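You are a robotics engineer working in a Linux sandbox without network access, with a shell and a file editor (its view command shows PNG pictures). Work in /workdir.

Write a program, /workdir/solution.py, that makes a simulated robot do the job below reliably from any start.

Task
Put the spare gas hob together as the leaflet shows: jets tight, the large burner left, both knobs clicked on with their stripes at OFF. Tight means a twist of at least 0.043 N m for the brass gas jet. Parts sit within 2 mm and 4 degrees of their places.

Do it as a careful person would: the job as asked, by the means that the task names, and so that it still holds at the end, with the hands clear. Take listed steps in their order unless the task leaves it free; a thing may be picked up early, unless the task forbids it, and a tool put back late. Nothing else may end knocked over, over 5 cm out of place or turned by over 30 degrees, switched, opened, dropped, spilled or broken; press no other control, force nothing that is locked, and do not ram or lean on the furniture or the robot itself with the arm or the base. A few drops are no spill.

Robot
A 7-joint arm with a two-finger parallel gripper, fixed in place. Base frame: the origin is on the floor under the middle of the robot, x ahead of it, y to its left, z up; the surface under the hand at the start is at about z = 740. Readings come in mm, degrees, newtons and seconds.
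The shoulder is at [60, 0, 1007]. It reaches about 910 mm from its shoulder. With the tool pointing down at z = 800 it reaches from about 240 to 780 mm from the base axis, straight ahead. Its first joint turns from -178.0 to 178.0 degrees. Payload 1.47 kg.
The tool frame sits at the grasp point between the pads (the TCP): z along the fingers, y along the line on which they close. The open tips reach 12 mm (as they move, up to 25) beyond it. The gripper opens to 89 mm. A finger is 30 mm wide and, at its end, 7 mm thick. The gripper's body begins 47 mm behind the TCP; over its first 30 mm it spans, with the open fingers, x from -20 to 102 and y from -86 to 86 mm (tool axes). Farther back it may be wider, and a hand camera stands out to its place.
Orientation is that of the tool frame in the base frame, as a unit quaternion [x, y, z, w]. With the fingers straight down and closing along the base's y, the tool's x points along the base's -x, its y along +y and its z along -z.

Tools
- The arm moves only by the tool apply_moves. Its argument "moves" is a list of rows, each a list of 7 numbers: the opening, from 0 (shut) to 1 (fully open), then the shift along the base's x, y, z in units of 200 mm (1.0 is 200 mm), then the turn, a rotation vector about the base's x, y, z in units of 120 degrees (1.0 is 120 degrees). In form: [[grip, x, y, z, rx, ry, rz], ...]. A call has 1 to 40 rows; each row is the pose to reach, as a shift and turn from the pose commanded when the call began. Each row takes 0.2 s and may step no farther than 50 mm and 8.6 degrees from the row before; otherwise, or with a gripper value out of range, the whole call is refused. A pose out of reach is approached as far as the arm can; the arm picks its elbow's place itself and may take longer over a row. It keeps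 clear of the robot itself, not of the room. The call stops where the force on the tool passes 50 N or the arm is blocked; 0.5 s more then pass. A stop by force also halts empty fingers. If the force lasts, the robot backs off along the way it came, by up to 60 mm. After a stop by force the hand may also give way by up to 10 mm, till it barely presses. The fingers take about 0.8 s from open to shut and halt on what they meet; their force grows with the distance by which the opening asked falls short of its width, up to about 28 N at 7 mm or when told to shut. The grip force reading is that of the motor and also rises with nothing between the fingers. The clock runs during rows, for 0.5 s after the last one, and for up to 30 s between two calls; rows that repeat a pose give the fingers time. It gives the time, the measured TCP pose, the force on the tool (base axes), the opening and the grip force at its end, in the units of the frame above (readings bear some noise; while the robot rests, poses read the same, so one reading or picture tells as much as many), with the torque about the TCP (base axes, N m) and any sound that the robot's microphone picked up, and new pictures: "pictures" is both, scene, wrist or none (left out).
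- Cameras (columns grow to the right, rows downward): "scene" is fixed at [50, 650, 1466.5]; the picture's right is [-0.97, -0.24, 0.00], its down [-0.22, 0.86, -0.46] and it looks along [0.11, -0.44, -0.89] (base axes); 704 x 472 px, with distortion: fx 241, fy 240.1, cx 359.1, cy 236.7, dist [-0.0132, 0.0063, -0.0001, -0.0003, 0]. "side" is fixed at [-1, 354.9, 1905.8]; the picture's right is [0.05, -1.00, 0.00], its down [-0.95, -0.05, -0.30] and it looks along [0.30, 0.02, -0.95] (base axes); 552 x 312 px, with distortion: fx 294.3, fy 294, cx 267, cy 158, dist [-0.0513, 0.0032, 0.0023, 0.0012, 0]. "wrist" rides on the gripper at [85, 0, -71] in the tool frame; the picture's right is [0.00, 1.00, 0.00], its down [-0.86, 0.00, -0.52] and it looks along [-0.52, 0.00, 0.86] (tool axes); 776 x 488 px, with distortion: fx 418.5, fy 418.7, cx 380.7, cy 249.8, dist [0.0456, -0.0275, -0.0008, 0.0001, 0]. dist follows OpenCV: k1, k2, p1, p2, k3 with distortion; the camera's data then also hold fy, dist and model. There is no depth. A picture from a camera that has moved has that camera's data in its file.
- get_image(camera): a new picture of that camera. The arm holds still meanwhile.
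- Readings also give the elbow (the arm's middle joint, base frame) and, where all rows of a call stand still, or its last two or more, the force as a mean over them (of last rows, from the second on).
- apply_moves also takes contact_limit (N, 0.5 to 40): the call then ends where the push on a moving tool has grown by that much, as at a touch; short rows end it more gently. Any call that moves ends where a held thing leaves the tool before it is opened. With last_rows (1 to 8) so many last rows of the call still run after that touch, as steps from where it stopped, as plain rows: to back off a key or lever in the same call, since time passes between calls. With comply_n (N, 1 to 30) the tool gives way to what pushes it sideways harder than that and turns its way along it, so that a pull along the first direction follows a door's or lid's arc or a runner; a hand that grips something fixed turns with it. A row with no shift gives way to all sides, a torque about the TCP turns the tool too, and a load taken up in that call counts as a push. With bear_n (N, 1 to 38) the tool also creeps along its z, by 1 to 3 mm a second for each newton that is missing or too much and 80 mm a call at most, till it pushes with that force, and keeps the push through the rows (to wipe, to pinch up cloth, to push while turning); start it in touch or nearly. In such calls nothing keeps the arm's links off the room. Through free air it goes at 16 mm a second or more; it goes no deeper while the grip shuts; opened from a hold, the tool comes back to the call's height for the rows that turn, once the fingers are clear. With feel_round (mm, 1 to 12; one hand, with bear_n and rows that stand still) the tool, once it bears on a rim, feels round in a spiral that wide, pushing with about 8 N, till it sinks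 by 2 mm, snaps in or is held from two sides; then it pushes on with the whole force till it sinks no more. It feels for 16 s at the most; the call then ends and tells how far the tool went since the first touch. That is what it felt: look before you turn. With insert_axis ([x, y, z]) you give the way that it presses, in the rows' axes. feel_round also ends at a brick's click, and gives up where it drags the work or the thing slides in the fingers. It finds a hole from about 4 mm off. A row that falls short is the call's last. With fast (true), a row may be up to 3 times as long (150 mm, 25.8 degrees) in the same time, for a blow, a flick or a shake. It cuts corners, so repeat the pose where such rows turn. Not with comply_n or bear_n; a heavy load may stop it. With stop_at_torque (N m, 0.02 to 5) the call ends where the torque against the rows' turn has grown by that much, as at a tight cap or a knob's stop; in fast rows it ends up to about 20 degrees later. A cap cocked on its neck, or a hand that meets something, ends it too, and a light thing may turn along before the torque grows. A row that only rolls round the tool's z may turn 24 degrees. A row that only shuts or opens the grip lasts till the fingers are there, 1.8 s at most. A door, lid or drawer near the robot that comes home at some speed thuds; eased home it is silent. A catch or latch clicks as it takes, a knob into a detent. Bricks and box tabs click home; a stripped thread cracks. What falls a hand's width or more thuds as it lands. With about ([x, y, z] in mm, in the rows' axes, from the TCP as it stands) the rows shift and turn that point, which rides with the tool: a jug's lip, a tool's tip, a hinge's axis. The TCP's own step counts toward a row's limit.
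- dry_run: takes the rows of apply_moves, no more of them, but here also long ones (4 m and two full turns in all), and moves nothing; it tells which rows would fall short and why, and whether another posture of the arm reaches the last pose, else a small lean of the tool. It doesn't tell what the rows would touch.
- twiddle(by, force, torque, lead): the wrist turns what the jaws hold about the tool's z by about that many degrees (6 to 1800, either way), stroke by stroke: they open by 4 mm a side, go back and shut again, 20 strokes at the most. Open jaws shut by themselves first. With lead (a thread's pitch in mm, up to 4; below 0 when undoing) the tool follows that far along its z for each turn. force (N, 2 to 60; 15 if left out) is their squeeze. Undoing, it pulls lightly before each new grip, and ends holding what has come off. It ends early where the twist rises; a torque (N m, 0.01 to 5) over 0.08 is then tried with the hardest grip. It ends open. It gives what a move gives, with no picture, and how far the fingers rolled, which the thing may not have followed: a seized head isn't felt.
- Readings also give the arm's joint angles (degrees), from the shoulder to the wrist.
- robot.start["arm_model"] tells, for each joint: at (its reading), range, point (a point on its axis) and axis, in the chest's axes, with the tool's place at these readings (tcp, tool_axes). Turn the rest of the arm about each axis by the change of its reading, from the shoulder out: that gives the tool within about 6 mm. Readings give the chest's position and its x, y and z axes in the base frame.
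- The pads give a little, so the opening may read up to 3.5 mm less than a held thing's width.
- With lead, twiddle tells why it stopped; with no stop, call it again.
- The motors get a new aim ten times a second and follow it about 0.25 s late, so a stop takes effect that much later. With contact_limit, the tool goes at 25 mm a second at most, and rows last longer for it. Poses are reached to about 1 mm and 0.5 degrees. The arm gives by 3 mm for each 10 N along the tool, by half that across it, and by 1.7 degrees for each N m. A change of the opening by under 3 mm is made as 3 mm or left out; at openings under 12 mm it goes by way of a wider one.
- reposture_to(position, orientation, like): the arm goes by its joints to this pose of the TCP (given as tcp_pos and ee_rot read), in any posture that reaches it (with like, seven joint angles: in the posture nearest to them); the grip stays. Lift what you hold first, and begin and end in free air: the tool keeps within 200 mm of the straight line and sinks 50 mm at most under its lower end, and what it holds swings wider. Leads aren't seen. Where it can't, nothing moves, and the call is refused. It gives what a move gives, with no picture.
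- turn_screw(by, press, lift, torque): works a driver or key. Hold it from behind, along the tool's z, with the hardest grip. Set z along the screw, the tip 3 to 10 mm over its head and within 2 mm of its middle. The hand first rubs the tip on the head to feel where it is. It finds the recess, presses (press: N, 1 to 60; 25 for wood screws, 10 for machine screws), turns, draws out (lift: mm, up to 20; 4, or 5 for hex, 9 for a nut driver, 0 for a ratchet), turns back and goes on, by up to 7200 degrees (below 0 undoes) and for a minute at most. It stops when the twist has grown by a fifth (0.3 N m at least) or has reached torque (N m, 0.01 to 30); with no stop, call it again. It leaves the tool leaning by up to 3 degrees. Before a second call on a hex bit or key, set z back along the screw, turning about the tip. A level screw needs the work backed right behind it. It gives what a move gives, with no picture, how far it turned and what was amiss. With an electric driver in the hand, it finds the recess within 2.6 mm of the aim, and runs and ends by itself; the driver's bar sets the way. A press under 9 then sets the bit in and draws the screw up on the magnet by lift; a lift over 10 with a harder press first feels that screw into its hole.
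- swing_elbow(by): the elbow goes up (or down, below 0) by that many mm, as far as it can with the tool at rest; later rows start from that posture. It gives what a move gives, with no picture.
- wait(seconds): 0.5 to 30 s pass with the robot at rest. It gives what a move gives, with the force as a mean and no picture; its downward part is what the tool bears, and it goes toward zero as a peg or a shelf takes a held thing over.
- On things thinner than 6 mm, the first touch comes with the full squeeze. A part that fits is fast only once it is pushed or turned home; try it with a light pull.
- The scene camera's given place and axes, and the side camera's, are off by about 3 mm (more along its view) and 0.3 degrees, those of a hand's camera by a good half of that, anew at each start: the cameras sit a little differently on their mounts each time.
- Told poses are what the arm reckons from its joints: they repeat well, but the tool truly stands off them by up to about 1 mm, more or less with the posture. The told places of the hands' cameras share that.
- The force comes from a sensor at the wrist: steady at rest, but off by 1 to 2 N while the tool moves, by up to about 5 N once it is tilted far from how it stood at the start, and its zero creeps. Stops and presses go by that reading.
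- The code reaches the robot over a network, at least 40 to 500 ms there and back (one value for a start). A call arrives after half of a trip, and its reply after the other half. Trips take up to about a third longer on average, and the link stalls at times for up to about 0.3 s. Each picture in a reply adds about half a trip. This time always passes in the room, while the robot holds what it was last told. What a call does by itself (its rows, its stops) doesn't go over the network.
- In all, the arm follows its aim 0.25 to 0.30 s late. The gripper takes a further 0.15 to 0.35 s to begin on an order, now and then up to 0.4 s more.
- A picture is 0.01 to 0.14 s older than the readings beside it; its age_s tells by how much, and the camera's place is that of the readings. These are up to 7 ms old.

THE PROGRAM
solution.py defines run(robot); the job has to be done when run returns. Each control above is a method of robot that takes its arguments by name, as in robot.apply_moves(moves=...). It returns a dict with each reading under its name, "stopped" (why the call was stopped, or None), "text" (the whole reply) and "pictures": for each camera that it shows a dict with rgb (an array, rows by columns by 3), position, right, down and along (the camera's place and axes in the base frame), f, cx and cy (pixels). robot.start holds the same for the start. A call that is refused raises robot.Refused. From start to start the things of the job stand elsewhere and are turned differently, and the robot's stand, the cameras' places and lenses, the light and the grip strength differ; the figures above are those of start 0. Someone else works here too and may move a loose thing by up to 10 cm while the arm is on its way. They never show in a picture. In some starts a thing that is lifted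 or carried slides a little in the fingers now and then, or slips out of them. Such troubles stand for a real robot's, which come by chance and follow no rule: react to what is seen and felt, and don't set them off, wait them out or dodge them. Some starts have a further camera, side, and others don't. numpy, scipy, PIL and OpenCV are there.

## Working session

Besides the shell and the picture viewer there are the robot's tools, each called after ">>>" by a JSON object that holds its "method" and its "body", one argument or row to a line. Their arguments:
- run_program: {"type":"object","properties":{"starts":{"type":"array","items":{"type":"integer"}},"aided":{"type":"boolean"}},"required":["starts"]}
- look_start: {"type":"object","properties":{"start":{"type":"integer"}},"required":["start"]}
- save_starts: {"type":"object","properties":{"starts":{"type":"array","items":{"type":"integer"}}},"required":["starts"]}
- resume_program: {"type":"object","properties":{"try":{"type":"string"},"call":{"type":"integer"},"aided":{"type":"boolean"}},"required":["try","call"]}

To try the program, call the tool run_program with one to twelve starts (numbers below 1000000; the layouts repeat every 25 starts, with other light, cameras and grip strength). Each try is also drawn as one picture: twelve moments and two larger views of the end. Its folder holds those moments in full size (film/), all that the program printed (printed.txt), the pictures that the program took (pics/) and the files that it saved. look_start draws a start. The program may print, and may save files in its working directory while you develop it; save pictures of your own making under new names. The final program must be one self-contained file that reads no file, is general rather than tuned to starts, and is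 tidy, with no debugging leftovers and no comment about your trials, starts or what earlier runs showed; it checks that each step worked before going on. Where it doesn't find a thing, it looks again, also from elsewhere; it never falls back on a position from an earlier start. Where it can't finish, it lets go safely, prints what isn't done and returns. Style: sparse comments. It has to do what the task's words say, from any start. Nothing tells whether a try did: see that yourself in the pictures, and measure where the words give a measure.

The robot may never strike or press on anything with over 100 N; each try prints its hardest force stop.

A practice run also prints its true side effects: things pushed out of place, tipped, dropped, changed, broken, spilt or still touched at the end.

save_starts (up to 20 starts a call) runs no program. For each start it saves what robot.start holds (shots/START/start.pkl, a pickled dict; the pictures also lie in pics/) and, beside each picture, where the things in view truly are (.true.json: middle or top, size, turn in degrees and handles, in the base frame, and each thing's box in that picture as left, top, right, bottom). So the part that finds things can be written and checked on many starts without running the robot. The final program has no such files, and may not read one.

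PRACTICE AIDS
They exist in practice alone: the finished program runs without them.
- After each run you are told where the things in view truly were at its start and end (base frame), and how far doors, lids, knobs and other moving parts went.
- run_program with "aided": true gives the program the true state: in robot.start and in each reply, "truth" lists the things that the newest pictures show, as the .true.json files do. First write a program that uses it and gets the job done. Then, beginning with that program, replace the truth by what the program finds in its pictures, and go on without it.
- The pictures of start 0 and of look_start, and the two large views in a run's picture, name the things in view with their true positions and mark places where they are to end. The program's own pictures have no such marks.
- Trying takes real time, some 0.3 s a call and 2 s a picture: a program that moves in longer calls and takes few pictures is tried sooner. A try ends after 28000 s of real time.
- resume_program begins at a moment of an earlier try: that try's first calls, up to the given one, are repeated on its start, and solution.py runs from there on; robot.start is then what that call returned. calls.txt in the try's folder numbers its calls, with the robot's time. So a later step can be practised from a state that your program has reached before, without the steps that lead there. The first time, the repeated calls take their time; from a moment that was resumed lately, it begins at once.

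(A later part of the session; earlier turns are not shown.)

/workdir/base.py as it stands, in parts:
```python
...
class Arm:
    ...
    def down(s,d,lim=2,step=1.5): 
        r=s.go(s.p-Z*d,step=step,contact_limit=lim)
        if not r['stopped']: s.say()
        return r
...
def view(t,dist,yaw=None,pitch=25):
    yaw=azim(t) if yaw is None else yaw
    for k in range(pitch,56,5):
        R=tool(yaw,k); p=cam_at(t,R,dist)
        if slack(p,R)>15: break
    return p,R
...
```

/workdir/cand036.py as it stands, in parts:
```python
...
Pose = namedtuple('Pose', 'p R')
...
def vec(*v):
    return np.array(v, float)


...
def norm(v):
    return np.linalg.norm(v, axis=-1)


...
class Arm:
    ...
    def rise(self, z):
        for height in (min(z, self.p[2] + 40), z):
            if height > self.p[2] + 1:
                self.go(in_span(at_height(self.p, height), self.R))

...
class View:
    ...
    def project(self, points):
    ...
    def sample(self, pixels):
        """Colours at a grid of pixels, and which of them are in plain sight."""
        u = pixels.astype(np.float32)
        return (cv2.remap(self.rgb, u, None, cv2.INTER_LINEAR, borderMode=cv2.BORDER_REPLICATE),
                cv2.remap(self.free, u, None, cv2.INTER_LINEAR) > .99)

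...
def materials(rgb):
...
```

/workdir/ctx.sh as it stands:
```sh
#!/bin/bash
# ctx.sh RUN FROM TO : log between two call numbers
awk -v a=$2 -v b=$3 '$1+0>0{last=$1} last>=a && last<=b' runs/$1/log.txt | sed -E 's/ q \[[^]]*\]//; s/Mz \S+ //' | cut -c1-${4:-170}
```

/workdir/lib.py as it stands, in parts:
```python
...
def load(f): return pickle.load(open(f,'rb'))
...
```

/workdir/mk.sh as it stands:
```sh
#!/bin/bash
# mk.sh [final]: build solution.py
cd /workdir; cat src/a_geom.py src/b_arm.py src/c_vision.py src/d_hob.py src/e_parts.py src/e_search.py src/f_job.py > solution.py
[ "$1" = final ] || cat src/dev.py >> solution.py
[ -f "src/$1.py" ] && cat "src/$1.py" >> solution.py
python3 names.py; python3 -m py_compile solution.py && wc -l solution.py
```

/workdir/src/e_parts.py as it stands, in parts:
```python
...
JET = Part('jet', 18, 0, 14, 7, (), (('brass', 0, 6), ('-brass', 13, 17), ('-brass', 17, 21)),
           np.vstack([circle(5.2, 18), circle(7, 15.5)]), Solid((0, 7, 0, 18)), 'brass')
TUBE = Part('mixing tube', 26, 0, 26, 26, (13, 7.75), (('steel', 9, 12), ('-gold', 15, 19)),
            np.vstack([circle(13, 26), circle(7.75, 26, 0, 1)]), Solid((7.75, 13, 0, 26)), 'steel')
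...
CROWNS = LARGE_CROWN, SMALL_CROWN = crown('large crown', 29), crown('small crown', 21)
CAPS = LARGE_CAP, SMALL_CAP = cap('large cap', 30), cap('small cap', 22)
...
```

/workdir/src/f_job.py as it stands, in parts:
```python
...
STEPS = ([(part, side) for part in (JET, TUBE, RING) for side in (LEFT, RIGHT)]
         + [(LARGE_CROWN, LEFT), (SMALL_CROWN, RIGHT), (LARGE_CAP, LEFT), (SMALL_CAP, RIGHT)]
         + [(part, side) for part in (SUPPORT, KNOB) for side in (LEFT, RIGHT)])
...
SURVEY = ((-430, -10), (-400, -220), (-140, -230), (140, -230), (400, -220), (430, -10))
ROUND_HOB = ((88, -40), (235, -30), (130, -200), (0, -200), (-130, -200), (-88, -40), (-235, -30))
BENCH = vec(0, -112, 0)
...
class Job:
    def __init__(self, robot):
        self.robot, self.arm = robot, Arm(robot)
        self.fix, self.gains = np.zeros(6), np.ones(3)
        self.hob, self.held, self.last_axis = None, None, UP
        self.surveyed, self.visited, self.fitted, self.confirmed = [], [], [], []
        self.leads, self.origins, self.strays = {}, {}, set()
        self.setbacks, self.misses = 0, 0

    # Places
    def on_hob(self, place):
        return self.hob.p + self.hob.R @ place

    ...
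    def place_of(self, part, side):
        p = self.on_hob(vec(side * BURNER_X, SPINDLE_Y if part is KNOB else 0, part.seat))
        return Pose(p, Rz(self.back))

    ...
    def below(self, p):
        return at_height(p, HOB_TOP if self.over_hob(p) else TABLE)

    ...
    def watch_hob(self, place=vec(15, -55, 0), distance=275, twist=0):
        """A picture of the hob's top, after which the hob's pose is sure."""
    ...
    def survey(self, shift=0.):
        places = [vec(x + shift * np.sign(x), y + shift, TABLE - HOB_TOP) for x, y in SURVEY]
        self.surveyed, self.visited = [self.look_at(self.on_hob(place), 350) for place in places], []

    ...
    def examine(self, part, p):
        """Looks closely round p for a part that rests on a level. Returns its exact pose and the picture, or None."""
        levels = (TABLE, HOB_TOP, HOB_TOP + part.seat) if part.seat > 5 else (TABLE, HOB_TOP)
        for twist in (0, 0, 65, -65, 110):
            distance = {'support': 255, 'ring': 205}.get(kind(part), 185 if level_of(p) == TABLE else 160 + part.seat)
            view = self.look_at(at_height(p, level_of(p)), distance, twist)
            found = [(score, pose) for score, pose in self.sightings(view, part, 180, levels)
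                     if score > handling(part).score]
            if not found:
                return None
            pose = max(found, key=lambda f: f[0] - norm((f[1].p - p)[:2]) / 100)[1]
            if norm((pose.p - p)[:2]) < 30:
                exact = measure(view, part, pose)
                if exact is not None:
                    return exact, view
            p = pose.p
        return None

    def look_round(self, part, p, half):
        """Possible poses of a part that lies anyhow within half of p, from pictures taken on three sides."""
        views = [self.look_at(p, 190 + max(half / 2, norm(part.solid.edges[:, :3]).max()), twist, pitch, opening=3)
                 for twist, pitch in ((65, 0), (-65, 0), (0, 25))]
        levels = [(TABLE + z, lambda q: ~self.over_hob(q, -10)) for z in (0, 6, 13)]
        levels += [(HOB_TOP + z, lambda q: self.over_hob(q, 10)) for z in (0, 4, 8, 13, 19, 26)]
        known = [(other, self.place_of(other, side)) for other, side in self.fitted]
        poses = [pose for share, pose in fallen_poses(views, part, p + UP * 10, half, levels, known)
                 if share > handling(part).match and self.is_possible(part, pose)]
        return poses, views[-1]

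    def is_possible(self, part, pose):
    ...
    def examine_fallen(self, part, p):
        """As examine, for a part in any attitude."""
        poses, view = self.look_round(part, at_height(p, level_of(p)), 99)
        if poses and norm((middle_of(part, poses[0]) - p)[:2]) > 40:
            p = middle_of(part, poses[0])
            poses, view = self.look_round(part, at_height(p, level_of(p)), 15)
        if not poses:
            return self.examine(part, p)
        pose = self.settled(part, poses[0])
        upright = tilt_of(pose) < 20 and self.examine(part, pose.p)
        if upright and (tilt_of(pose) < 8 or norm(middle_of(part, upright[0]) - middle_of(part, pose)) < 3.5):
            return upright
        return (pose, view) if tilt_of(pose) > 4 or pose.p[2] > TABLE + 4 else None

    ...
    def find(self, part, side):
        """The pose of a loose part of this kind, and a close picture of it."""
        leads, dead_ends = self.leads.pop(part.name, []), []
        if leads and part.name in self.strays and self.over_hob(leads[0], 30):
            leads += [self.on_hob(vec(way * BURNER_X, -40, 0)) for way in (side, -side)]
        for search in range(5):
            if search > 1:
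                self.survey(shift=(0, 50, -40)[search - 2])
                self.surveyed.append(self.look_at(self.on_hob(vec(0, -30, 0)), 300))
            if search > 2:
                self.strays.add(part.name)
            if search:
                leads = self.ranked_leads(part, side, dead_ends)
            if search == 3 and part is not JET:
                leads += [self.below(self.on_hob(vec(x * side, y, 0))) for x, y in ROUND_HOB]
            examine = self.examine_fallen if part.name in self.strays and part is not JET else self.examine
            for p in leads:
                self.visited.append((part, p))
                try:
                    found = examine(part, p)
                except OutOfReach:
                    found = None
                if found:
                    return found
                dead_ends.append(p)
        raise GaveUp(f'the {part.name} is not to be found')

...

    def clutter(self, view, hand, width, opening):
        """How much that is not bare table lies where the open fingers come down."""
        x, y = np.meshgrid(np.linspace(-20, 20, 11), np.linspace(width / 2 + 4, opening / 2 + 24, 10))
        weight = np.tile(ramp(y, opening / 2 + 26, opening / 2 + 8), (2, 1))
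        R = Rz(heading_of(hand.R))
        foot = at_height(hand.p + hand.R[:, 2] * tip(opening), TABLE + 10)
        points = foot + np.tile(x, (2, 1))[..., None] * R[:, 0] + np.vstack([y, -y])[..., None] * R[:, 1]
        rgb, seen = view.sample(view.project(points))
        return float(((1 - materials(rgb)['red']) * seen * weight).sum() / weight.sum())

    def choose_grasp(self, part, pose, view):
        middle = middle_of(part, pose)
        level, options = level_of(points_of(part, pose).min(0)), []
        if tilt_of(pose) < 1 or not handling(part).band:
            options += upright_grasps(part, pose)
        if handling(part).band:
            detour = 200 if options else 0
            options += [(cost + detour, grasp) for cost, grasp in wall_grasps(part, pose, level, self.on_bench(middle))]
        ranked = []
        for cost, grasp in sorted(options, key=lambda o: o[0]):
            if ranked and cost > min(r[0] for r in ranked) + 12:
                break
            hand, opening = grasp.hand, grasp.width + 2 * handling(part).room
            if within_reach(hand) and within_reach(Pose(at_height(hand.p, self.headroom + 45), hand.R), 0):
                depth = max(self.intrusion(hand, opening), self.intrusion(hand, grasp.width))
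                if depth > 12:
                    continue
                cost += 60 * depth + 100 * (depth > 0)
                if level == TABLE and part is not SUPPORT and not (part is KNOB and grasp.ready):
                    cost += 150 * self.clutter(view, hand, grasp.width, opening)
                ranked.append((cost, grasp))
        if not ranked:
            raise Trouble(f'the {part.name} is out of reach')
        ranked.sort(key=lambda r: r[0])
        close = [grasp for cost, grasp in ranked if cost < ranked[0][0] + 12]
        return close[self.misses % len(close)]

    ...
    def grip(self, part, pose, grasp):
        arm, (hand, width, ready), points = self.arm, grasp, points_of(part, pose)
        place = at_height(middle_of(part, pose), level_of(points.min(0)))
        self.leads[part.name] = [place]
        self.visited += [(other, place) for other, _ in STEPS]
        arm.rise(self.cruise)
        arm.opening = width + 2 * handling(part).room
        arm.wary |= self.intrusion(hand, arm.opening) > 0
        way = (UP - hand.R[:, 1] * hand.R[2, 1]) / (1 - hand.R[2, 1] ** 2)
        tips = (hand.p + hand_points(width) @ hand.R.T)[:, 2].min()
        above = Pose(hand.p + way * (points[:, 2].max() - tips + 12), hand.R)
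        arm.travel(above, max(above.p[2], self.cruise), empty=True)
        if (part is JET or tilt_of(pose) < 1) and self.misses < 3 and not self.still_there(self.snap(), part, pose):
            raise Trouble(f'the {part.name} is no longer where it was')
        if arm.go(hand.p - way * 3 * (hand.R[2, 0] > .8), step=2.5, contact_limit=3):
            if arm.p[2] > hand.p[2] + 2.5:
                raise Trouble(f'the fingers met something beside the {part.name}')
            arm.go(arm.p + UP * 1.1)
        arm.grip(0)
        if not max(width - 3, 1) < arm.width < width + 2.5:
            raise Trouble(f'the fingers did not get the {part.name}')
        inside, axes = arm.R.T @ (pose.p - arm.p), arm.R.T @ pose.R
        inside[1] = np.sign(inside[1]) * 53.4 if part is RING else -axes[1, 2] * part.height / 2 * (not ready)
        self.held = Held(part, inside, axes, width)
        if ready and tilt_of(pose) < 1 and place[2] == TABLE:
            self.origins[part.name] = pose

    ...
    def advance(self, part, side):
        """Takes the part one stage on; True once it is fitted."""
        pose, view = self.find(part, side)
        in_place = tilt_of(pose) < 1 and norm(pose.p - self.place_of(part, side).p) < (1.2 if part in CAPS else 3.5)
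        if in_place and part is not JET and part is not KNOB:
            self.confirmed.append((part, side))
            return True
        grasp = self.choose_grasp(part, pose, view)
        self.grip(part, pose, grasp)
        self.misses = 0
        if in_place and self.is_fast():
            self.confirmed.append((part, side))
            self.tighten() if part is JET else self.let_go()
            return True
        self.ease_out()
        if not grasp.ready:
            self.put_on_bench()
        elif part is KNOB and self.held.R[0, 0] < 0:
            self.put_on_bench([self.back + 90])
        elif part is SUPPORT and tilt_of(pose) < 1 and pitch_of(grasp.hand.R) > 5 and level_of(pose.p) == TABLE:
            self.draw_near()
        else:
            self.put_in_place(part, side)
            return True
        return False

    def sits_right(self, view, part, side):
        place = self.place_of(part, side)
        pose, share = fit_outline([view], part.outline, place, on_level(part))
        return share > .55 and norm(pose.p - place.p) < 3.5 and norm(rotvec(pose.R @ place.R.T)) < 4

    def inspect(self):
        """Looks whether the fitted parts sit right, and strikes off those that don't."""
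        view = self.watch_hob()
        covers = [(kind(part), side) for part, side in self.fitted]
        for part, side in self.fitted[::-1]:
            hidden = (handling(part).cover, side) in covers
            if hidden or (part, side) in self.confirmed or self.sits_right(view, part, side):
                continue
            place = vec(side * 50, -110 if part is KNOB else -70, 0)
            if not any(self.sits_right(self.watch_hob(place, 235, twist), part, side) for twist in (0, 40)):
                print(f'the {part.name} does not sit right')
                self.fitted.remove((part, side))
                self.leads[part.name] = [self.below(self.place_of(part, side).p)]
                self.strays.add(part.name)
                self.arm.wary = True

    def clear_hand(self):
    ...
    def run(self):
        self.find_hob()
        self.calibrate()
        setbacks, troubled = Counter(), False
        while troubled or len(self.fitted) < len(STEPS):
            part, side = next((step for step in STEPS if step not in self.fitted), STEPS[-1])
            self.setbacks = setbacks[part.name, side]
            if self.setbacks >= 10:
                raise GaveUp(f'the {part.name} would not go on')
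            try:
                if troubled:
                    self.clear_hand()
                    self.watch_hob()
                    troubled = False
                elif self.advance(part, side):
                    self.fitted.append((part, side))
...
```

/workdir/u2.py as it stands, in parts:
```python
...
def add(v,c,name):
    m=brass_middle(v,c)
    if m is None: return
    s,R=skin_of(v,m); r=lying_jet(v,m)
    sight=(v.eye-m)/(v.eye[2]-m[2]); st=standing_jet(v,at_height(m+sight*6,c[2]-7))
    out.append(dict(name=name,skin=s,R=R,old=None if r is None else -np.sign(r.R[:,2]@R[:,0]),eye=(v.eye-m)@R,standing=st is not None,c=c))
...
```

View /workdir/m.png

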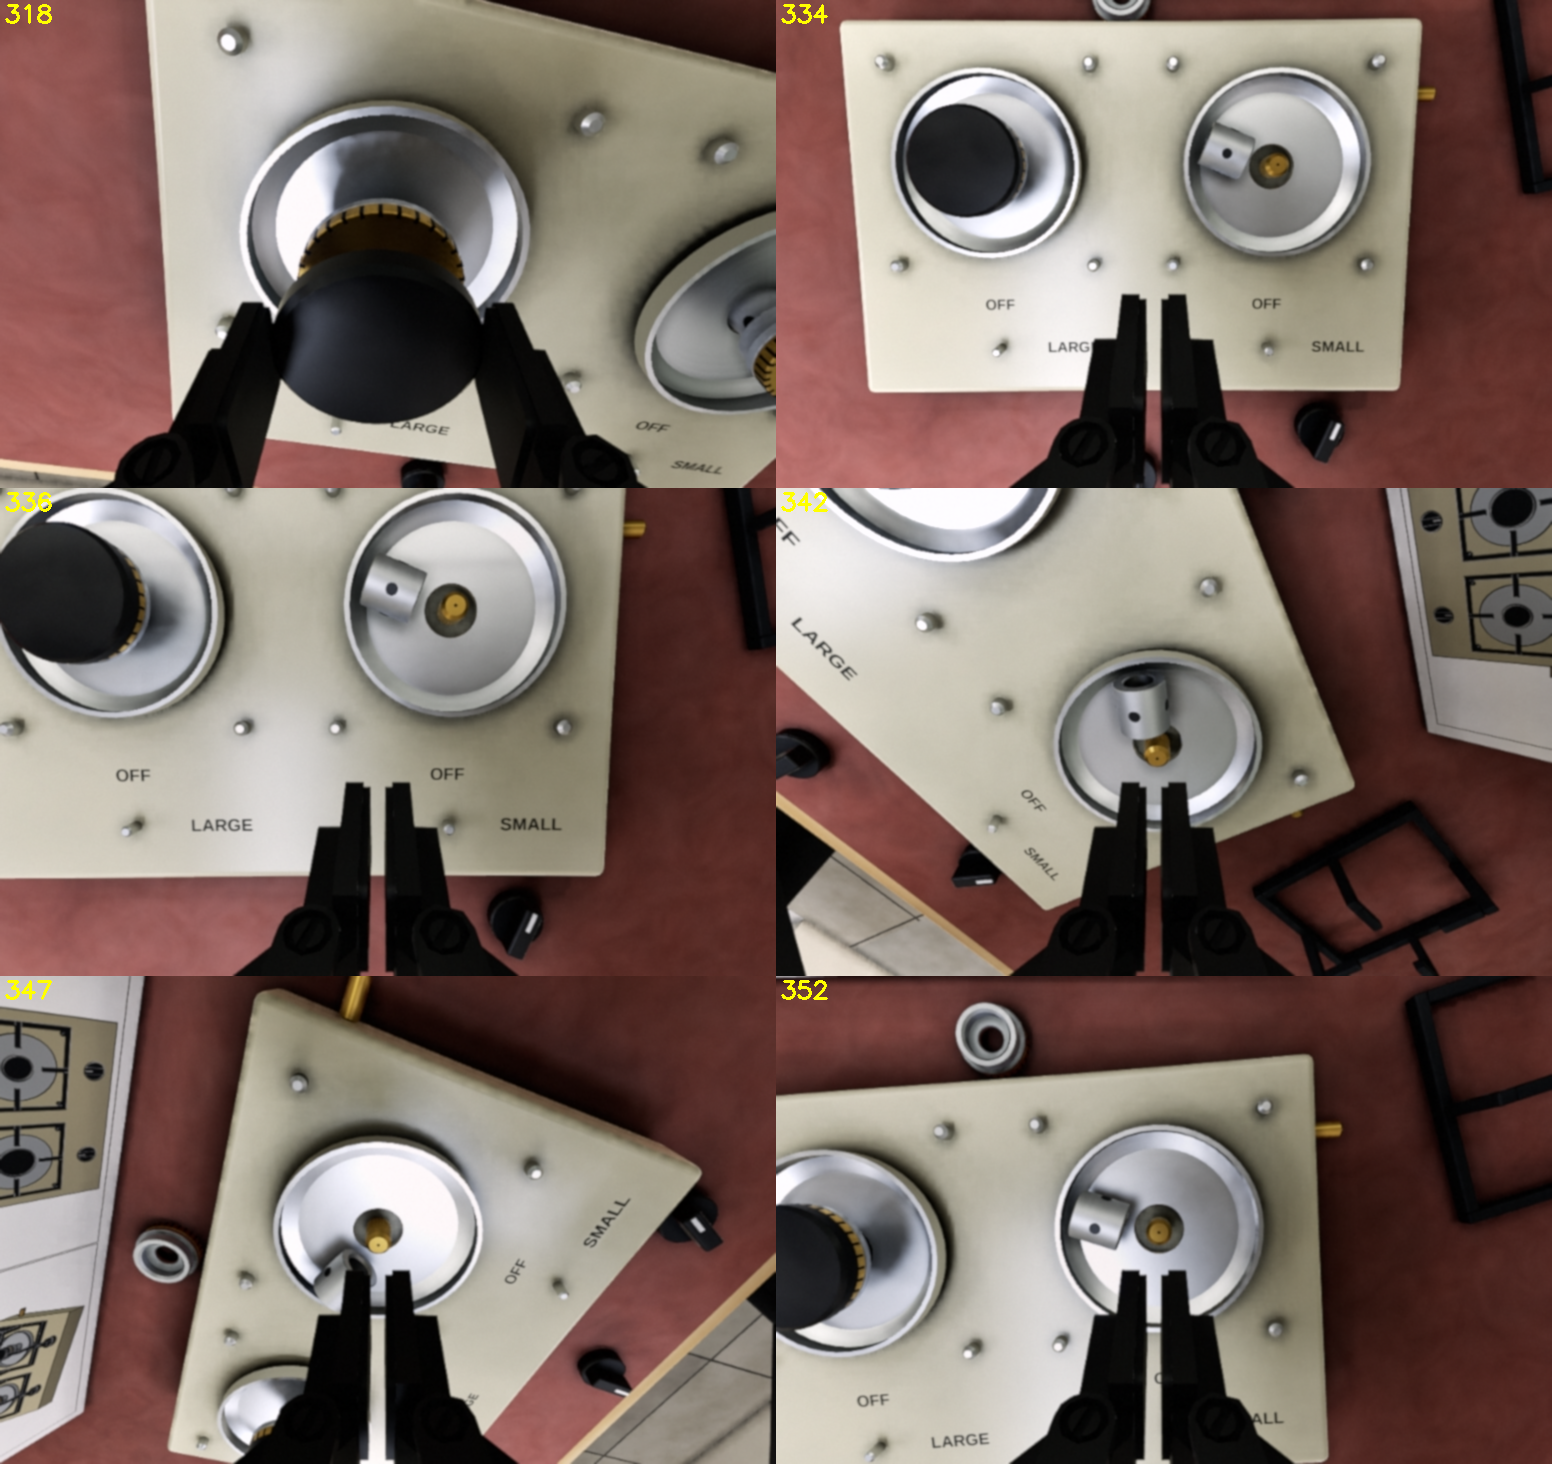

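```bash
cd /workdir; cat u10.py; grep -l "does not sit right" runs/*/printed.txt | while read f; do echo "$f: $(grep 'does not sit right' $f | sort | uniq -c | tr '\n' ';')"; done
```

```text
import glob,pickle,numpy as np,sys
for d in sys.argv[1:]:
    last=None
    for f in sorted(glob.glob(d+'/v*.pkl')):
        D=pickle.load(open(f,'rb'));T=D['T']
        c=[t for t in T if t['name']=='large burner crown']
        if not c: continue
        c=c[0];tb=min([t for t in T if t['name']=='mixing tube'] or [c],key=lambda t:np.linalg.norm(np.subtract(t['centre'],c['centre'])))
        s=(c['centre'],c['tilt'],c['yaw'],tb['centre'],tb['yaw'])
        if s!=last and c['centre'][2]>780: print(f[-9:],s)
        last=s
runs/020_start5/printed.txt:       1 the large cap does not sit right; trying again;
runs/022_start25/printed.txt:       4 the small crown does not sit right; trying again;
runs/022_start31/printed.txt:       1 the pan support does not sit right; trying again;
runs/022_start32/printed.txt:       9 the small crown does not sit right; trying again;
runs/022_start36/printed.txt:       1 the small crown does not sit right; trying again;
runs/022_start37/printed.txt:       1 the small crown does not sit right; trying again;
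runs/024_start53/printed.txt:       1 the jet does not sit right;      1 the mixing tube does not sit right;      1 the small crown does not sit right;
runs/027_start11/printed.txt:       1 the knob does not sit right;
runs/027_start2/printed.txt:       1 the small cap does not sit right;      1 the small crown does not sit right;
runs/029_start23/printed.txt:       1 the large crown does not sit right;
runs/032_start23/printed.txt:       1 the large crown does not sit right;
runs/036_start17014/printed.txt:       1 the large crown does not sit right;
runs/036_start18015/printed.txt:       1 the large crown does not sit right;
runs/041_start41004/printed.txt:       1 the large crown does not sit right;
runs/047_start13010/printed.txt:       1 the small crown does not sit right;
```

```bash
cd /workdir && cp -r src bak6 && python3 - <<'E'
import re
p='src/f_job.py'; s=open(p).read()
def rep(a,b,n=1):
    global s
    assert s.count(a)==n,(a,s.count(a))
    s=s.replace(a,b)
rep('''Returns its exact pose and the picture, or None."""''','''Returns its exact pose and pictures, or None."""''')
rep("                    return exact, view\n","                    return exact, [view]\n")
rep("        return poses, views[-1]\n","        return poses, views\n")
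rep("poses, view = self.look_round(","poses, views = self.look_round(",2)
rep("            return upright\n","            return upright[0], views + upright[1]\n")
rep("return (pose, view) if tilt_of","return (pose, views) if tilt_of")
rep('''"""The pose of a loose part of this kind, and a close picture of it."""''','''"""The pose of a loose part of this kind, and close pictures of it."""''')
rep('''    def clutter(self, view, hand, width, opening):
        """How much that is not bare table lies where the open fingers come down."""''','''    def clutter(self, views, hand, width, opening):
        """How much of the place where the open fingers come down is not seen to be bare table."""''')
rep('''        rgb, seen = view.sample(view.project(points))
        return float(((1 - materials(rgb)['red']) * seen * weight).sum() / weight.sum())
''','''        samples = [view.sample(view.project(points)) for view in views]
        bare = np.max([np.where(seen, materials(rgb)['red'], -1) for rgb, seen in samples], 0)
        return np.average(np.where(bare < 0, .3, 1 - bare), weights=weight)
''')
rep("def choose_grasp(self, part, pose, view):","def choose_grasp(self, part, pose, views):")
rep("self.clutter(view, hand","self.clutter(views, hand")
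rep('''                cost += 60 * depth + 100 * (depth > 0)
''','''                cost += 60 * depth + 100 * (depth > 0)
                cost += 30 * sum(norm(hand.p - p) < 25 and abs(hand.R[:, 1] @ R[:, 1]) > .85 for p, R in self.blocked)
''')
rep('''            if arm.p[2] > hand.p[2] + 2.5:
''','''            if arm.p[2] > hand.p[2] + 2.5:
                self.blocked.append(hand)
''')
rep("self.setbacks, self.misses = 0, 0","self.setbacks, self.misses, self.blocked = 0, 0, []")
rep('''        pose, view = self.find(part, side)''','''        pose, views = self.find(part, side)''')
rep("self.choose_grasp(part, pose, view)","self.choose_grasp(part, pose, views)")
rep("        self.misses = 0\n","        self.misses, self.blocked = 0, []\n")
rep('''            if not any(self.sits_right(self.watch_hob(place, 235, twist), part, side) for twist in (0, 40)):
                print(f'the {part.name} does not sit right')
                self.fitted.remove((part, side))
                self.leads[part.name] = [self.below(self.place_of(part, side).p)]
                self.strays.add(part.name)
                self.arm.wary = True
''','''            if not any(self.sits_right(self.watch_hob(place, 235, twist), part, side) for twist in (0, 40)):
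                self.strike_off(part, side)
                if part in CROWNS + CAPS:
                    self.inspect_burner(self.watch_hob(place, 235), side)
''')
rep('''    def inspect(self):
''','''    def strike_off(self, part, side):
        print(f'the {part.name} does not sit right')
        self.fitted.remove((part, side))
        self.leads[part.name] = [self.below(self.place_of(part, side).p)]
        self.strays.add(part.name)
        self.arm.wary = True

    def inspect_burner(self, view, side):
        """A part that has come off may have taken more along: strikes off all above the topmost one in sight."""
        stack = [part for part in (*CROWNS, TUBE, JET) if (part, side) in self.fitted]
        top = next((i for i, part in enumerate(stack) if self.sits_right(view, part, side)), 0)
        for part in stack[:top]:
            self.strike_off(part, side)

    def inspect(self):
''')
rep("if self.setbacks >= 10:","if self.setbacks >= 14:")
rep("ROUND_HOB = ((88, -40), (235, -30), (130, -200), (0, -200), (-130, -200), (-88, -40), (-235, -30))",
    "ROUND_HOB = ((88, -40), (235, -30), (130, -200), (0, -200), (-130, -200), (-88, -40), (-235, -30),\n             (-90, 105), (90, 105))")
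open(p,'w').write(s)
E
./mk.sh
grep -n "the held thing left\|lower_home\|DONE" runs/047_start42005/log.txt | tail -8 | cut -c1-160; sed -n 325,336p runs/047_start13010/calls.txt | cut -c1-150; grep -n "examine\b\|look_round half" runs/047_start42005/log.txt | sed -n 1,200p | grep -n "small cap" | head
```

```text
1758 solution.py
413:## lower_home short 1.4
425:## advance DONE large cap -1 setbacks 0 t 678.5 cpu 31
446:342 travel.rise.go t 702.1 [176.4, 678.4, 884.7] F [0.1, -0.4, -0.3] Mz -0.02 w 12.5 q [71, 52, 18, 54, -14, 75, 6] stopped in row 2: the held thing left th
447:!! advance stopped in row 2: the held thing left the tool; the commanded pose is now the measured one
699:553 travel.rise.go t 1232.3 [237.6, 690.4, 804.5] F [0.4, -0.6, 0.3] Mz -0.01 w 12.7 q [83, 66, -19, 43, 18, 73, 108] stopped in row 1: the held thing left 
700:!! advance stopped in row 1: the held thing left the tool; the commanded pose is now the measured one
701:554 clear_hand.rise.go t 1233.3 [237.7, 690.2, 814.0] F [0.4, -0.1, 0.0] Mz -0.02 w 0.0 q [83, 66, -19, 42, 18, 74, 108] stopped in row 1: the held thing le
702:!! clear_hand stopped in row 1: the held thing left the tool; the commanded pose is now the measured one
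325 720.7 s apply_moves
326 722.6 s apply_moves
327 725.3 s apply_moves
328 727.8 s apply_moves
329 729.6 s apply_moves
330 730.8 s apply_moves
331 732.3 s apply_moves
332 733.5 s apply_moves
333 736.0 s apply_moves
334 736.4 s get_image
335 737.9 s apply_moves
336 738.2 s get_image
28:435:## examine small cap at [-428.0, -88.0, -50.0] -> [-425.2, -87.8, -42.5] tilt 0 err [-0.4, 0.1, -0.5] true tilt 0 yaw 45.0 mine 0.0
```

```bash
cd /workdir && cat probe_c.py | head -40; cat src/drop.py; sed -n '/def run(self)/,/setbacks, troubled/p' src/f_job.py; ./ctx.sh 047_start42005 328 346 150
```

```text
def run(robot):
    job = Job(robot); arm = job.arm; part = LARGE_CAP
    job.hob = Pose(vec(457, 409, 790), Rz(-41))
    p0, R0, w = arm.p.copy(), arm.R.copy(), robot.start['width']
    centre = vec(391, 467, 790 + part.seat)
    eye = Pose(centre + UP * 15 - tool(heading_of(R0), 25) @ (GAZE * 190 + CAMERA), tool(heading_of(R0), 25))
    go = arm.go
    def logged(p, R=None, **k):
        t = go(p, R, **k)
        notes.append((int(t), ((arm.measured.p - p0) @ job.hob.R).round(1).tolist(), (vec(*arm.reply['force']) @ job.hob.R).round(1).tolist()))
        return t
    for a in (0, 180, 90, 270, 45, 225, 135, 315, 200, 20, 160, 250):
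        arm.opening = 0
        go(p0 + along(a) * 5, step=1, contact_limit=3)
        notes = []; arm.go = logged; t0 = arm.reply['time']
        job.centre()
        arm.go = go; dt = arm.reply['time'] - t0
        arm.grip(w + 9)
        arm.go(arm.p + UP * 50); arm.opening = 80
        arm.go(eye.p + UP * 10, eye.R); arm.go(*eye)
        r = robot.get_image(camera='wrist')
        view = View(r['pictures']['wrist'], arm.measured, arm.width)
        pose, share = fit_outline([view], part.outline, Pose(centre, np.eye(3)), on_level(part))
        T = [(t['name'].split()[-1], *t['centre'][:2]) for t in r['truth'] if norm(vec(*t['centre'])[:2] - centre[:2]) < 10 or t['name'] == 'spare gas hob']
        print(a, 'off', (pose.p[:2] - [390.1, 467.1]).round(2).tolist(), round(dt), T)
        if a in (0, 180): print('   ', notes)
        arm.go(p0 + UP * 50, R0); arm.go(p0 + UP * 1); arm.grip(0); arm.lower(p0[2] - 3)
    arm.grip(w + 14); arm.go(arm.p + UP * 60)


# ---- development only: lets go of parts in mid-carry to exercise the recovery
import random
_D = dict(armed=False, done=set(), rng=None)
_CHANCE = dict(jet=.25, tube=.5, ring=.35, crown=.5, cap=.5, support=.35, knob=.6)
_carry, _send = Job.carry, Arm.send
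def _carry2(self, hand, least=0.):
    _D['rng'] = _D['rng'] or random.Random(int(self.robot.start['pictures']['wrist']['rgb'].sum()) + _SEED)
    key = len(self.fitted)
    if key not in _D['done']:
        _D['done'].add(key); _D['armed'] = _D['rng'].random() < _CHANCE[self.held.part.name.split()[-1]]
    try: return _carry(self, hand, least)
    finally: _D['armed'] = False
def _send2(self, poses, **o):
    if _D['armed'] and norm((poses[-1].p - self.p)[:2]) > 30:
        _D['armed'] = False; k = _D['rng'].randrange(len(poses)); w = self.width
        rows = [[(w + 7) / 89 if i >= k else 0., *map(float, (p - self.p) / 200), *map(float, rotvec(R @ self.R.T) / 120)] for i, (p, R) in enumerate(poses[:k + 3])]
        r = self.robot.apply_moves(moves=rows); self.adopt(r); self.grip(0)
        j = _S['job']; v = j.snap(); t = _true(j.held.part, self.p)
        log('!! DROPPED', j.held.part.name, 'row', k, 'of', len(poses), 'hand', _r(j.in_hob_frame(self.p), 0), t and (_r(j.in_hob_frame(vec(*t['centre'])), 0), 'tilt', t['tilt']))
        raise Trouble('the held thing left the tool')
    return _send(self, poses, **o)
Job.carry, Arm.send = _carry2, _send2
_SEED = 2
_jrun = Job.run
def _jrun2(self):
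    for k in range(8):
        try: return _jrun(self)
        except GaveUp as e:
            step = next(s for s in STEPS if s not in self.fitted); print('GAVE UP', e, step[0].name, step[1]); log('!! GAVE UP', e)
            for s in STEPS[STEPS.index(step):]:
                if s == step or (s[1] == step[1] and s[0] not in (SUPPORT, KNOB) and step[0] is not RING and s not in self.fitted): STEPS.remove(s)
            self.find_hob = self.calibrate = lambda **k: None
            self.clear_hand()
Job.run = _jrun2
    def run(self):
        self.find_hob()
        self.calibrate()
        setbacks, troubled = Counter(), False
328 look_at.travel.go t 681.9 [509.0, 390.2, 963.3] F [0.2, -0.1, 0.2] w 2.4 
329 PIC watch_hob.look.look_at
## track_hob True 3 [547.4, 452.2, 790.0] -43.02 err [-1.5, 0.0] -0.02
## sits_right large cap -1 True share 1.00 off 0.6 err [-0.9, 0.3, -0.5] true tilt 0 yaw 161.0 mine 47.0
## sits_right small crown 1 True share 0.98 off 0.3 err [-0.3, 0.2, 0.0] true tilt 0 yaw 148.0 mine 47.0
330 look_at.travel.go t 686.7 [171.6, 652.4, 878.2] F [0.2, -0.1, 0.0] w 88.8 
331 travel.descend.go t 688.6 [169.3, 653.1, 823.3] F [0.3, -0.2, 0.3] w 88.8 
332 PIC find.examine.look_at
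## examine small cap at [-428.0, -88.0, -50.0] -> [-425.2, -87.8, -42.5] tilt 0 err [-0.4, 0.1, -0.5] true tilt 0 yaw 45.0 mine 0.0
## choose_grasp ready True w 44 twist 0 pitch 0 roll 0 slack 36 intr 0
333 grip.rise.go t 690.1 [170.3, 651.7, 862.8] F [0.4, 0.0, 0.5] w 88.8 
334 grip.rise.go t 691.1 [169.8, 652.8, 876.5] F [0.4, -0.6, 0.6] w 88.8 
335 grip.travel.go t 692.7 [177.2, 678.1, 877.1] F [0.2, 0.0, 0.6] w 55.9 
336 travel.descend.go t 693.8 [176.8, 678.5, 789.7] F [0.3, -0.3, 0.4] w 55.9 
337 PIC advance.grip
338 advance.grip.go t 696.6 [176.9, 678.0, 770.3] F [0.2, -0.2, 0.3] w 55.9 
339 advance.grip.grip t 698.5 [176.9, 678.1, 770.7] F [0.2, -0.3, 0.1] w 43.2 
340 PIC advance.put_in_place
341 travel.rise.go t 700.7 [176.6, 678.2, 809.3] F [0.2, -0.2, -0.8] w 43.2 
342 travel.rise.go t 702.1 [176.4, 678.4, 884.7] F [0.1, -0.4, -0.3] w 12.5 stopped in row 2: the held thing left the tool
!! advance stopped in row 2: the held thing left the tool; the commanded pose is now the measured one
343 clear_hand.rise.go t 703.3 [176.4, 678.8, 926.6] F [0.1, -0.4, 0.1] w 0.0 
344 clear_hand.rise.go t 705.1 [176.5, 678.5, 931.9] F [0.2, -0.3, 0.0] w 0.0 
345 look_at.travel.go t 707.9 [508.5, 389.2, 963.2] F [0.1, -0.3, -0.1] w 4.1 
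346 PIC watch_hob.look.look_at
## track_hob True 3 [547.4, 452.3, 790.0] -43.03 err [-1.4, 0.1] -0.03
```

```bash
cd /workdir && cat > src/res.py <<'E'


# ---- development only: restores the job's state when resuming
_RES = {732.3: ('/workdir/runs/047_start13010/v0334.pkl', None), 705.1: ('/workdir/runs/047_start42005/v0346.pkl', ('small cap', (-425, -88, -50)))}
def _restore(self, **k):
    f, stray = _RES[min(_RES, key=lambda t: abs(t - self.robot.start['time']))]
    d = pickle.loads(bytes.fromhex(_BLOBS[f])); names = {p.name: p for p, _ in STEPS}
    self.hob, self.fix, self.gains = Pose(*map(np.array, d['hob'])), np.array(d['fix']), np.array(d['gains'])
    self.fitted = [(names[n], s) for n, s in d['fitted']]
    self.arm.rise(self.cruise); self.survey()
    if stray: self.leads[stray[0]] = [self.on_hob(vec(*stray[1]))]; self.strays.add(stray[0]); self.arm.wary = True
    else: self.inspect()
    Job.find_hob = _find_hob
_find_hob = Job.find_hob
Job.find_hob, Job.calibrate = _restore, lambda self: None
E
python3 - <<'E'
import pickle,numpy as np
B={}
for f in ('/workdir/runs/047_start13010/v0334.pkl','/workdir/runs/047_start42005/v0346.pkl'):
    d=pickle.load(open(f,'rb')); B[f]=pickle.dumps(dict(hob=[np.asarray(x).tolist() for x in d['hob']],fix=d['fix'].tolist(),gains=d['gains'].tolist(),fitted=d['fitted'])).hex()
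open('src/res.py','a').write(f'_BLOBS = {B!r}\n')
E
./mk.sh res
```

```text
1774 solution.py
```

>>> {"method": "resume_program", "body": {
  "try": "047_start13010",
  "call": 331,
  "aided": true
}}

```text
start 13010: the program ran to its end; ended at 2270 s after 670 calls; force stops 0; side effects: none; picture: runs/048_start13010/film.png
truly, at the start (base frame, mm): spare gas hob middle [479.0, -387.0, 770.0], turned -135.0 degrees; mixing tube middle [258.0, -543.0, 753.0], turned -123.0 degrees; steel drip ring middle [143.0, -453.0, 747.0], turned 111.0 degrees; large burner crown middle [179.0, -781.0, 749.0], turned 135.0 degrees; large burner cap middle [15.0, -619.0, 748.0], turned 61.0 degrees; iron pan support middle [312.0, -696.0, 768.0], turned -32.0 degrees; mixing tube middle [705.0, -254.0, 753.0], turned -5.0 degrees; steel drip ring middle [552.0, -58.0, 747.0], turned -135.0 degrees; small burner crown middle [637.0, 13.0, 749.0], turned -168.0 degrees; small burner cap middle [696.0, 125.0, 748.0], turned 150.0 degrees; iron pan support middle [792.0, -118.0, 768.0], turned -17.0 degrees; brass gas jet middle [225.0, -279.0, 747.0], turned 1.0 degrees; black gas knob middle [266.0, -359.0, 753.0], turned -158.0 degrees; brass gas jet middle [315.0, -295.0, 747.0], turned -63.0 degrees; black gas knob middle [343.0, -230.0, 753.0], turned 41.0 degrees
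truly, at the end (base frame, mm): 
the small crown does not sit right
the mixing tube does not sit right
the fingers met something beside the small crown; trying again
the fingers met something beside the small crown; trying again
the fingers met something beside the small crown; trying again
the fingers met something beside the small crown; trying again
the fingers met something beside the small crown; trying again
the fingers met something beside the small crown; trying again
the fingers met something beside the small crown; trying again
the fingers met something beside the small crown; trying again
the fingers met something beside the small crown; trying again
the fingers met something beside the small crown; trying again
the fingers met something beside the small crown; trying again
the fingers met something beside the small crown; trying again
the fingers met something beside the small crown; trying again
the fingers met something beside the small crown; trying again
the small crown would not go on
Not done: the right small crown
Not done: the right small cap
Not done: the left pan support
Not done: the right pan support
Not done: the left knob
Not done: the right knob
calls 670 pictures 122 time 2270.2
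```

>>> {"method": "resume_program", "body": {
  "try": "047_start42005",
  "call": 344,
  "aided": true
}}

```text
start 42005: the program ran to its end; ended at 1271 s after 289 calls; force stops 0; side effects: none; picture: runs/049_start42005/film.png
truly, at the start (base frame, mm): spare gas hob middle [536.0, 422.0, 770.0], turned -43.0 degrees; mixing tube middle [423.0, 285.0, 753.0], turned -63.0 degrees; steel drip ring middle [591.0, 72.0, 747.0], turned 124.0 degrees; large burner crown middle [707.0, -45.0, 749.0], turned 173.0 degrees; large burner cap middle [722.0, 152.0, 748.0], turned 124.0 degrees; iron pan support middle [816.0, 266.0, 768.0], turned -51.0 degrees; mixing tube middle [467.0, 123.0, 753.0], turned 74.0 degrees; steel drip ring middle [169.0, 502.0, 747.0], turned 129.0 degrees; small burner crown middle [217.0, 748.0, 749.0], turned -169.0 degrees; small burner cap middle [177.0, 678.0, 748.0], turned 45.0 degrees; iron pan support middle [324.0, 642.0, 768.0], turned -45.0 degrees; brass gas jet middle [355.0, 258.0, 747.0], turned -143.0 degrees; black gas knob middle [530.0, 168.0, 753.0], turned 104.0 degrees; brass gas jet middle [415.0, 160.0, 747.0], turned -156.0 degrees; black gas knob middle [272.0, 403.0, 753.0], turned -144.0 degrees
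truly, at the end (base frame, mm): spare gas hob middle [536.0, 422.0, 770.0], turned -43.0 degrees; mixing tube middle [484.0, 513.0, 803.0], turned -46.0 degrees; steel drip ring middle [612.0, 392.0, 797.0], turned 152.0 degrees; large burner crown middle [484.0, 512.0, 817.0], turned -131.0 degrees; large burner cap middle [484.0, 512.0, 828.0], turned 161.0 degrees; iron pan support middle [612.0, 392.0, 818.0], turned -43.0 degrees; mixing tube middle [613.0, 392.0, 803.0], turned 55.0 degrees; steel drip ring middle [485.0, 512.0, 797.0], turned 100.0 degrees; small burner crown middle [612.0, 392.0, 817.0], turned 145.0 degrees; small burner cap middle [612.0, 392.0, 828.0], turned 4.0 degrees; iron pan support middle [484.0, 513.0, 818.0], turned -43.0 degrees; black gas knob middle [532.0, 305.0, 805.0], turned -43.0 degrees; black gas knob middle [403.0, 426.0, 805.0], turned -43.0 degrees; gas hob leaflet middle [668.0, 678.0, 873.0], turned -48.0 degrees
stopped in row 1: the held thing left the tool; the commanded pose is now the measured one; trying again
calls 289 pictures 55 time 1270.7
```

```bash
cd /workdir; grep -n "!!\|DONE\|choose_grasp\|## examine\|look_round half\|TOUCH" runs/048_start13010/log.txt | cut -c1-175 | sed -E 's/ q \[[^]]*\]//' | head -60
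```

```text
48:## look_round half 99 [56.0, 9.0, 15.0] tilt 88 | [58.0, 9.0, 16.0] tilt 82 | [57.0, 10.0, 24.0] tilt 80 cpu 5
49:## examine_fallen mixing tube at [88.0, -0.0, 0.0] -> [56.2, 9.3, 13.0] tilt 90 
50:## choose_grasp ready False w 26 twist 70 pitch -0 roll -0 slack 114 intr 0
63:49 put_down.lower.go t 823.2 [434.1, -316.6, 817.0] F [0.6, 0.2, 0.7] Mz 0.01 w 24.8 stopped in row 17: TOUCH
79:## look_round half 99 [-1.0, -111.0, 13.0] tilt 92 | [-1.0, -111.0, 13.0] tilt 90 | [-1.0, -111.0, 13.0] tilt 91 cpu 10
80:## examine_fallen mixing tube at [-0.0, -112.0, 0.0] -> [-0.9, -111.2, 13.0] tilt 90 
81:## choose_grasp ready False w 26 twist 87 pitch 70 roll 0 slack 178 intr 0
88:71 advance.grip.go t 874.5 [418.3, -332.9, 813.0] F [0.2, 0.0, 0.3] Mz 0.03 w 36.0 stopped in row 16: TOUCH
96:78 put_down.lower.go t 891.1 [437.2, -312.7, 820.6] F [0.3, 0.3, 0.3] Mz 0.01 w 25.2 stopped in row 15: TOUCH
111:## look_round half 99 [1.0, -112.0, 13.0] tilt 1 | [1.0, -111.0, 13.0] tilt 1 | [2.0, -110.0, 13.0] tilt 10 cpu 14
116:## examine mixing tube at [1.0, -112.0, -0.0] -> [0.4, -111.5, 13.0] tilt 0 
117:## examine_fallen mixing tube at [0.0, -112.0, 0.0] -> [0.4, -111.5, 13.0] tilt 0 
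118:## choose_grasp ready True w 26 twist 0 pitch 0 roll 0 slack 230 intr 0
134:110 lower_home.lower.go t 949.2 [446.1, -462.5, 822.9] F [0.1, -0.1, 0.2] Mz 0.01 w 25.2 stopped in row 18: TOUCH
137:## advance DONE mixing tube 1 setbacks 0.5 t 950.9 cpu 15
158:## look_round half 99  cpu 21
163:## examine small crown at [88.0, 0.0, 0.0] -> None
164:## examine_fallen small crown at [88.0, 0.0, 0.0] -> None
178:## look_round half 99  cpu 28
183:## examine small crown at [88.0, -40.0, 0.0] -> None
184:## examine_fallen small crown at [88.0, -40.0, 0.0] -> None
198:## look_round half 99  cpu 33
203:## examine small crown at [-88.0, -40.0, 0.0] -> None
204:## examine_fallen small crown at [-88.0, -40.0, 0.0] -> None
222:## look_round half 99  cpu 40
229:## examine small crown at [207.0, -297.0, -50.0] -> None
230:## examine_fallen small crown at [207.0, -297.0, -50.0] -> None
252:## look_round half 99  cpu 43
259:## examine small crown at [650.0, -224.0, -50.0] -> None
260:## examine_fallen small crown at [650.0, -224.0, -50.0] -> None
280:## look_round half 99  cpu 47
286:## examine small crown at [-634.0, -230.0, -50.0] -> None
287:## examine_fallen small crown at [-634.0, -230.0, -50.0] -> None
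303:## look_round half 99  cpu 51
309:## examine small crown at [-411.0, -304.0, -50.0] -> None
310:## examine_fallen small crown at [-411.0, -304.0, -50.0] -> None
328:## look_round half 99  cpu 54
334:## examine small crown at [-587.0, -298.0, -50.0] -> None
335:## examine_fallen small crown at [-587.0, -298.0, -50.0] -> None
356:## look_round half 99  cpu 60
362:## examine small crown at [19.0, -299.0, -50.0] -> None
363:## examine_fallen small crown at [19.0, -299.0, -50.0] -> None
397:## look_round half 99 [-9.0, 124.0, -40.0] tilt 180 | [-9.0, 124.0, -38.0] tilt 172 | [-10.0, 124.0, -38.0] tilt 172 cpu 70
398:## examine_fallen small crown at [-9.0, 127.0, -50.0] -> [-9.3, 123.8, -41.0] tilt 180 
399:## choose_grasp ready False w 42 twist 2 pitch 38 roll 0 slack 132 intr 8
404:344 advance.grip.go t 1443.6 [597.9, -479.2, 778.9] F [1.5, -0.7, 1.3] Mz -0.06 w 54.0 stopped in row 11: TOUCH
405:!! advance the fingers met something beside the small crown
427:## look_round half 99 [-9.0, 124.0, -40.0] tilt 179 | [-9.0, 124.0, -40.0] tilt 179 | [-10.0, 124.0, -37.0] tilt 173 cpu 80
428:## examine_fallen small crown at [-9.0, 124.0, -50.0] -> [-9.4, 124.0, -41.0] tilt 180 
429:## choose_grasp ready False w 42 twist -5 pitch 38 roll 0 slack 132 intr 6
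434:369 advance.grip.go t 1505.0 [598.6, -479.1, 774.6] F [1.5, -1.5, 1.8] Mz 0.07 w 54.0 stopped in row 12: TOUCH
435:!! advance the fingers met something beside the small crown
456:## look_round half 99 [-9.0, 124.0, -41.0] tilt 180 | [-9.0, 124.0, -40.0] tilt 179 | [-9.0, 124.0, -40.0] tilt 169 cpu 89
457:## examine_fallen small crown at [-9.0, 124.0, -50.0] -> [-9.3, 123.9, -41.0] tilt 180 
458:## choose_grasp ready False w 42 twist 4 pitch 38 roll -0 slack 132 intr 8
463:393 advance.grip.go t 1564.5 [598.0, -479.2, 780.5] F [1.8, -0.8, 1.5] Mz -0.09 w 53.6 stopped in row 10: TOUCH
464:!! advance the fingers met something beside the small crown
486:## look_round half 99 [-9.0, 124.0, -40.0] tilt 180 | [-9.0, 124.0, -40.0] tilt 180 | [-10.0, 124.0, -37.0] tilt 173 cpu 98
487:## examine_fallen small crown at [-9.0, 124.0, -50.0] -> [-9.4, 123.9, -41.0] tilt 180 
488:## choose_grasp ready False w 42 twist -6 pitch 38 roll 0 slack 131 intr 6
```

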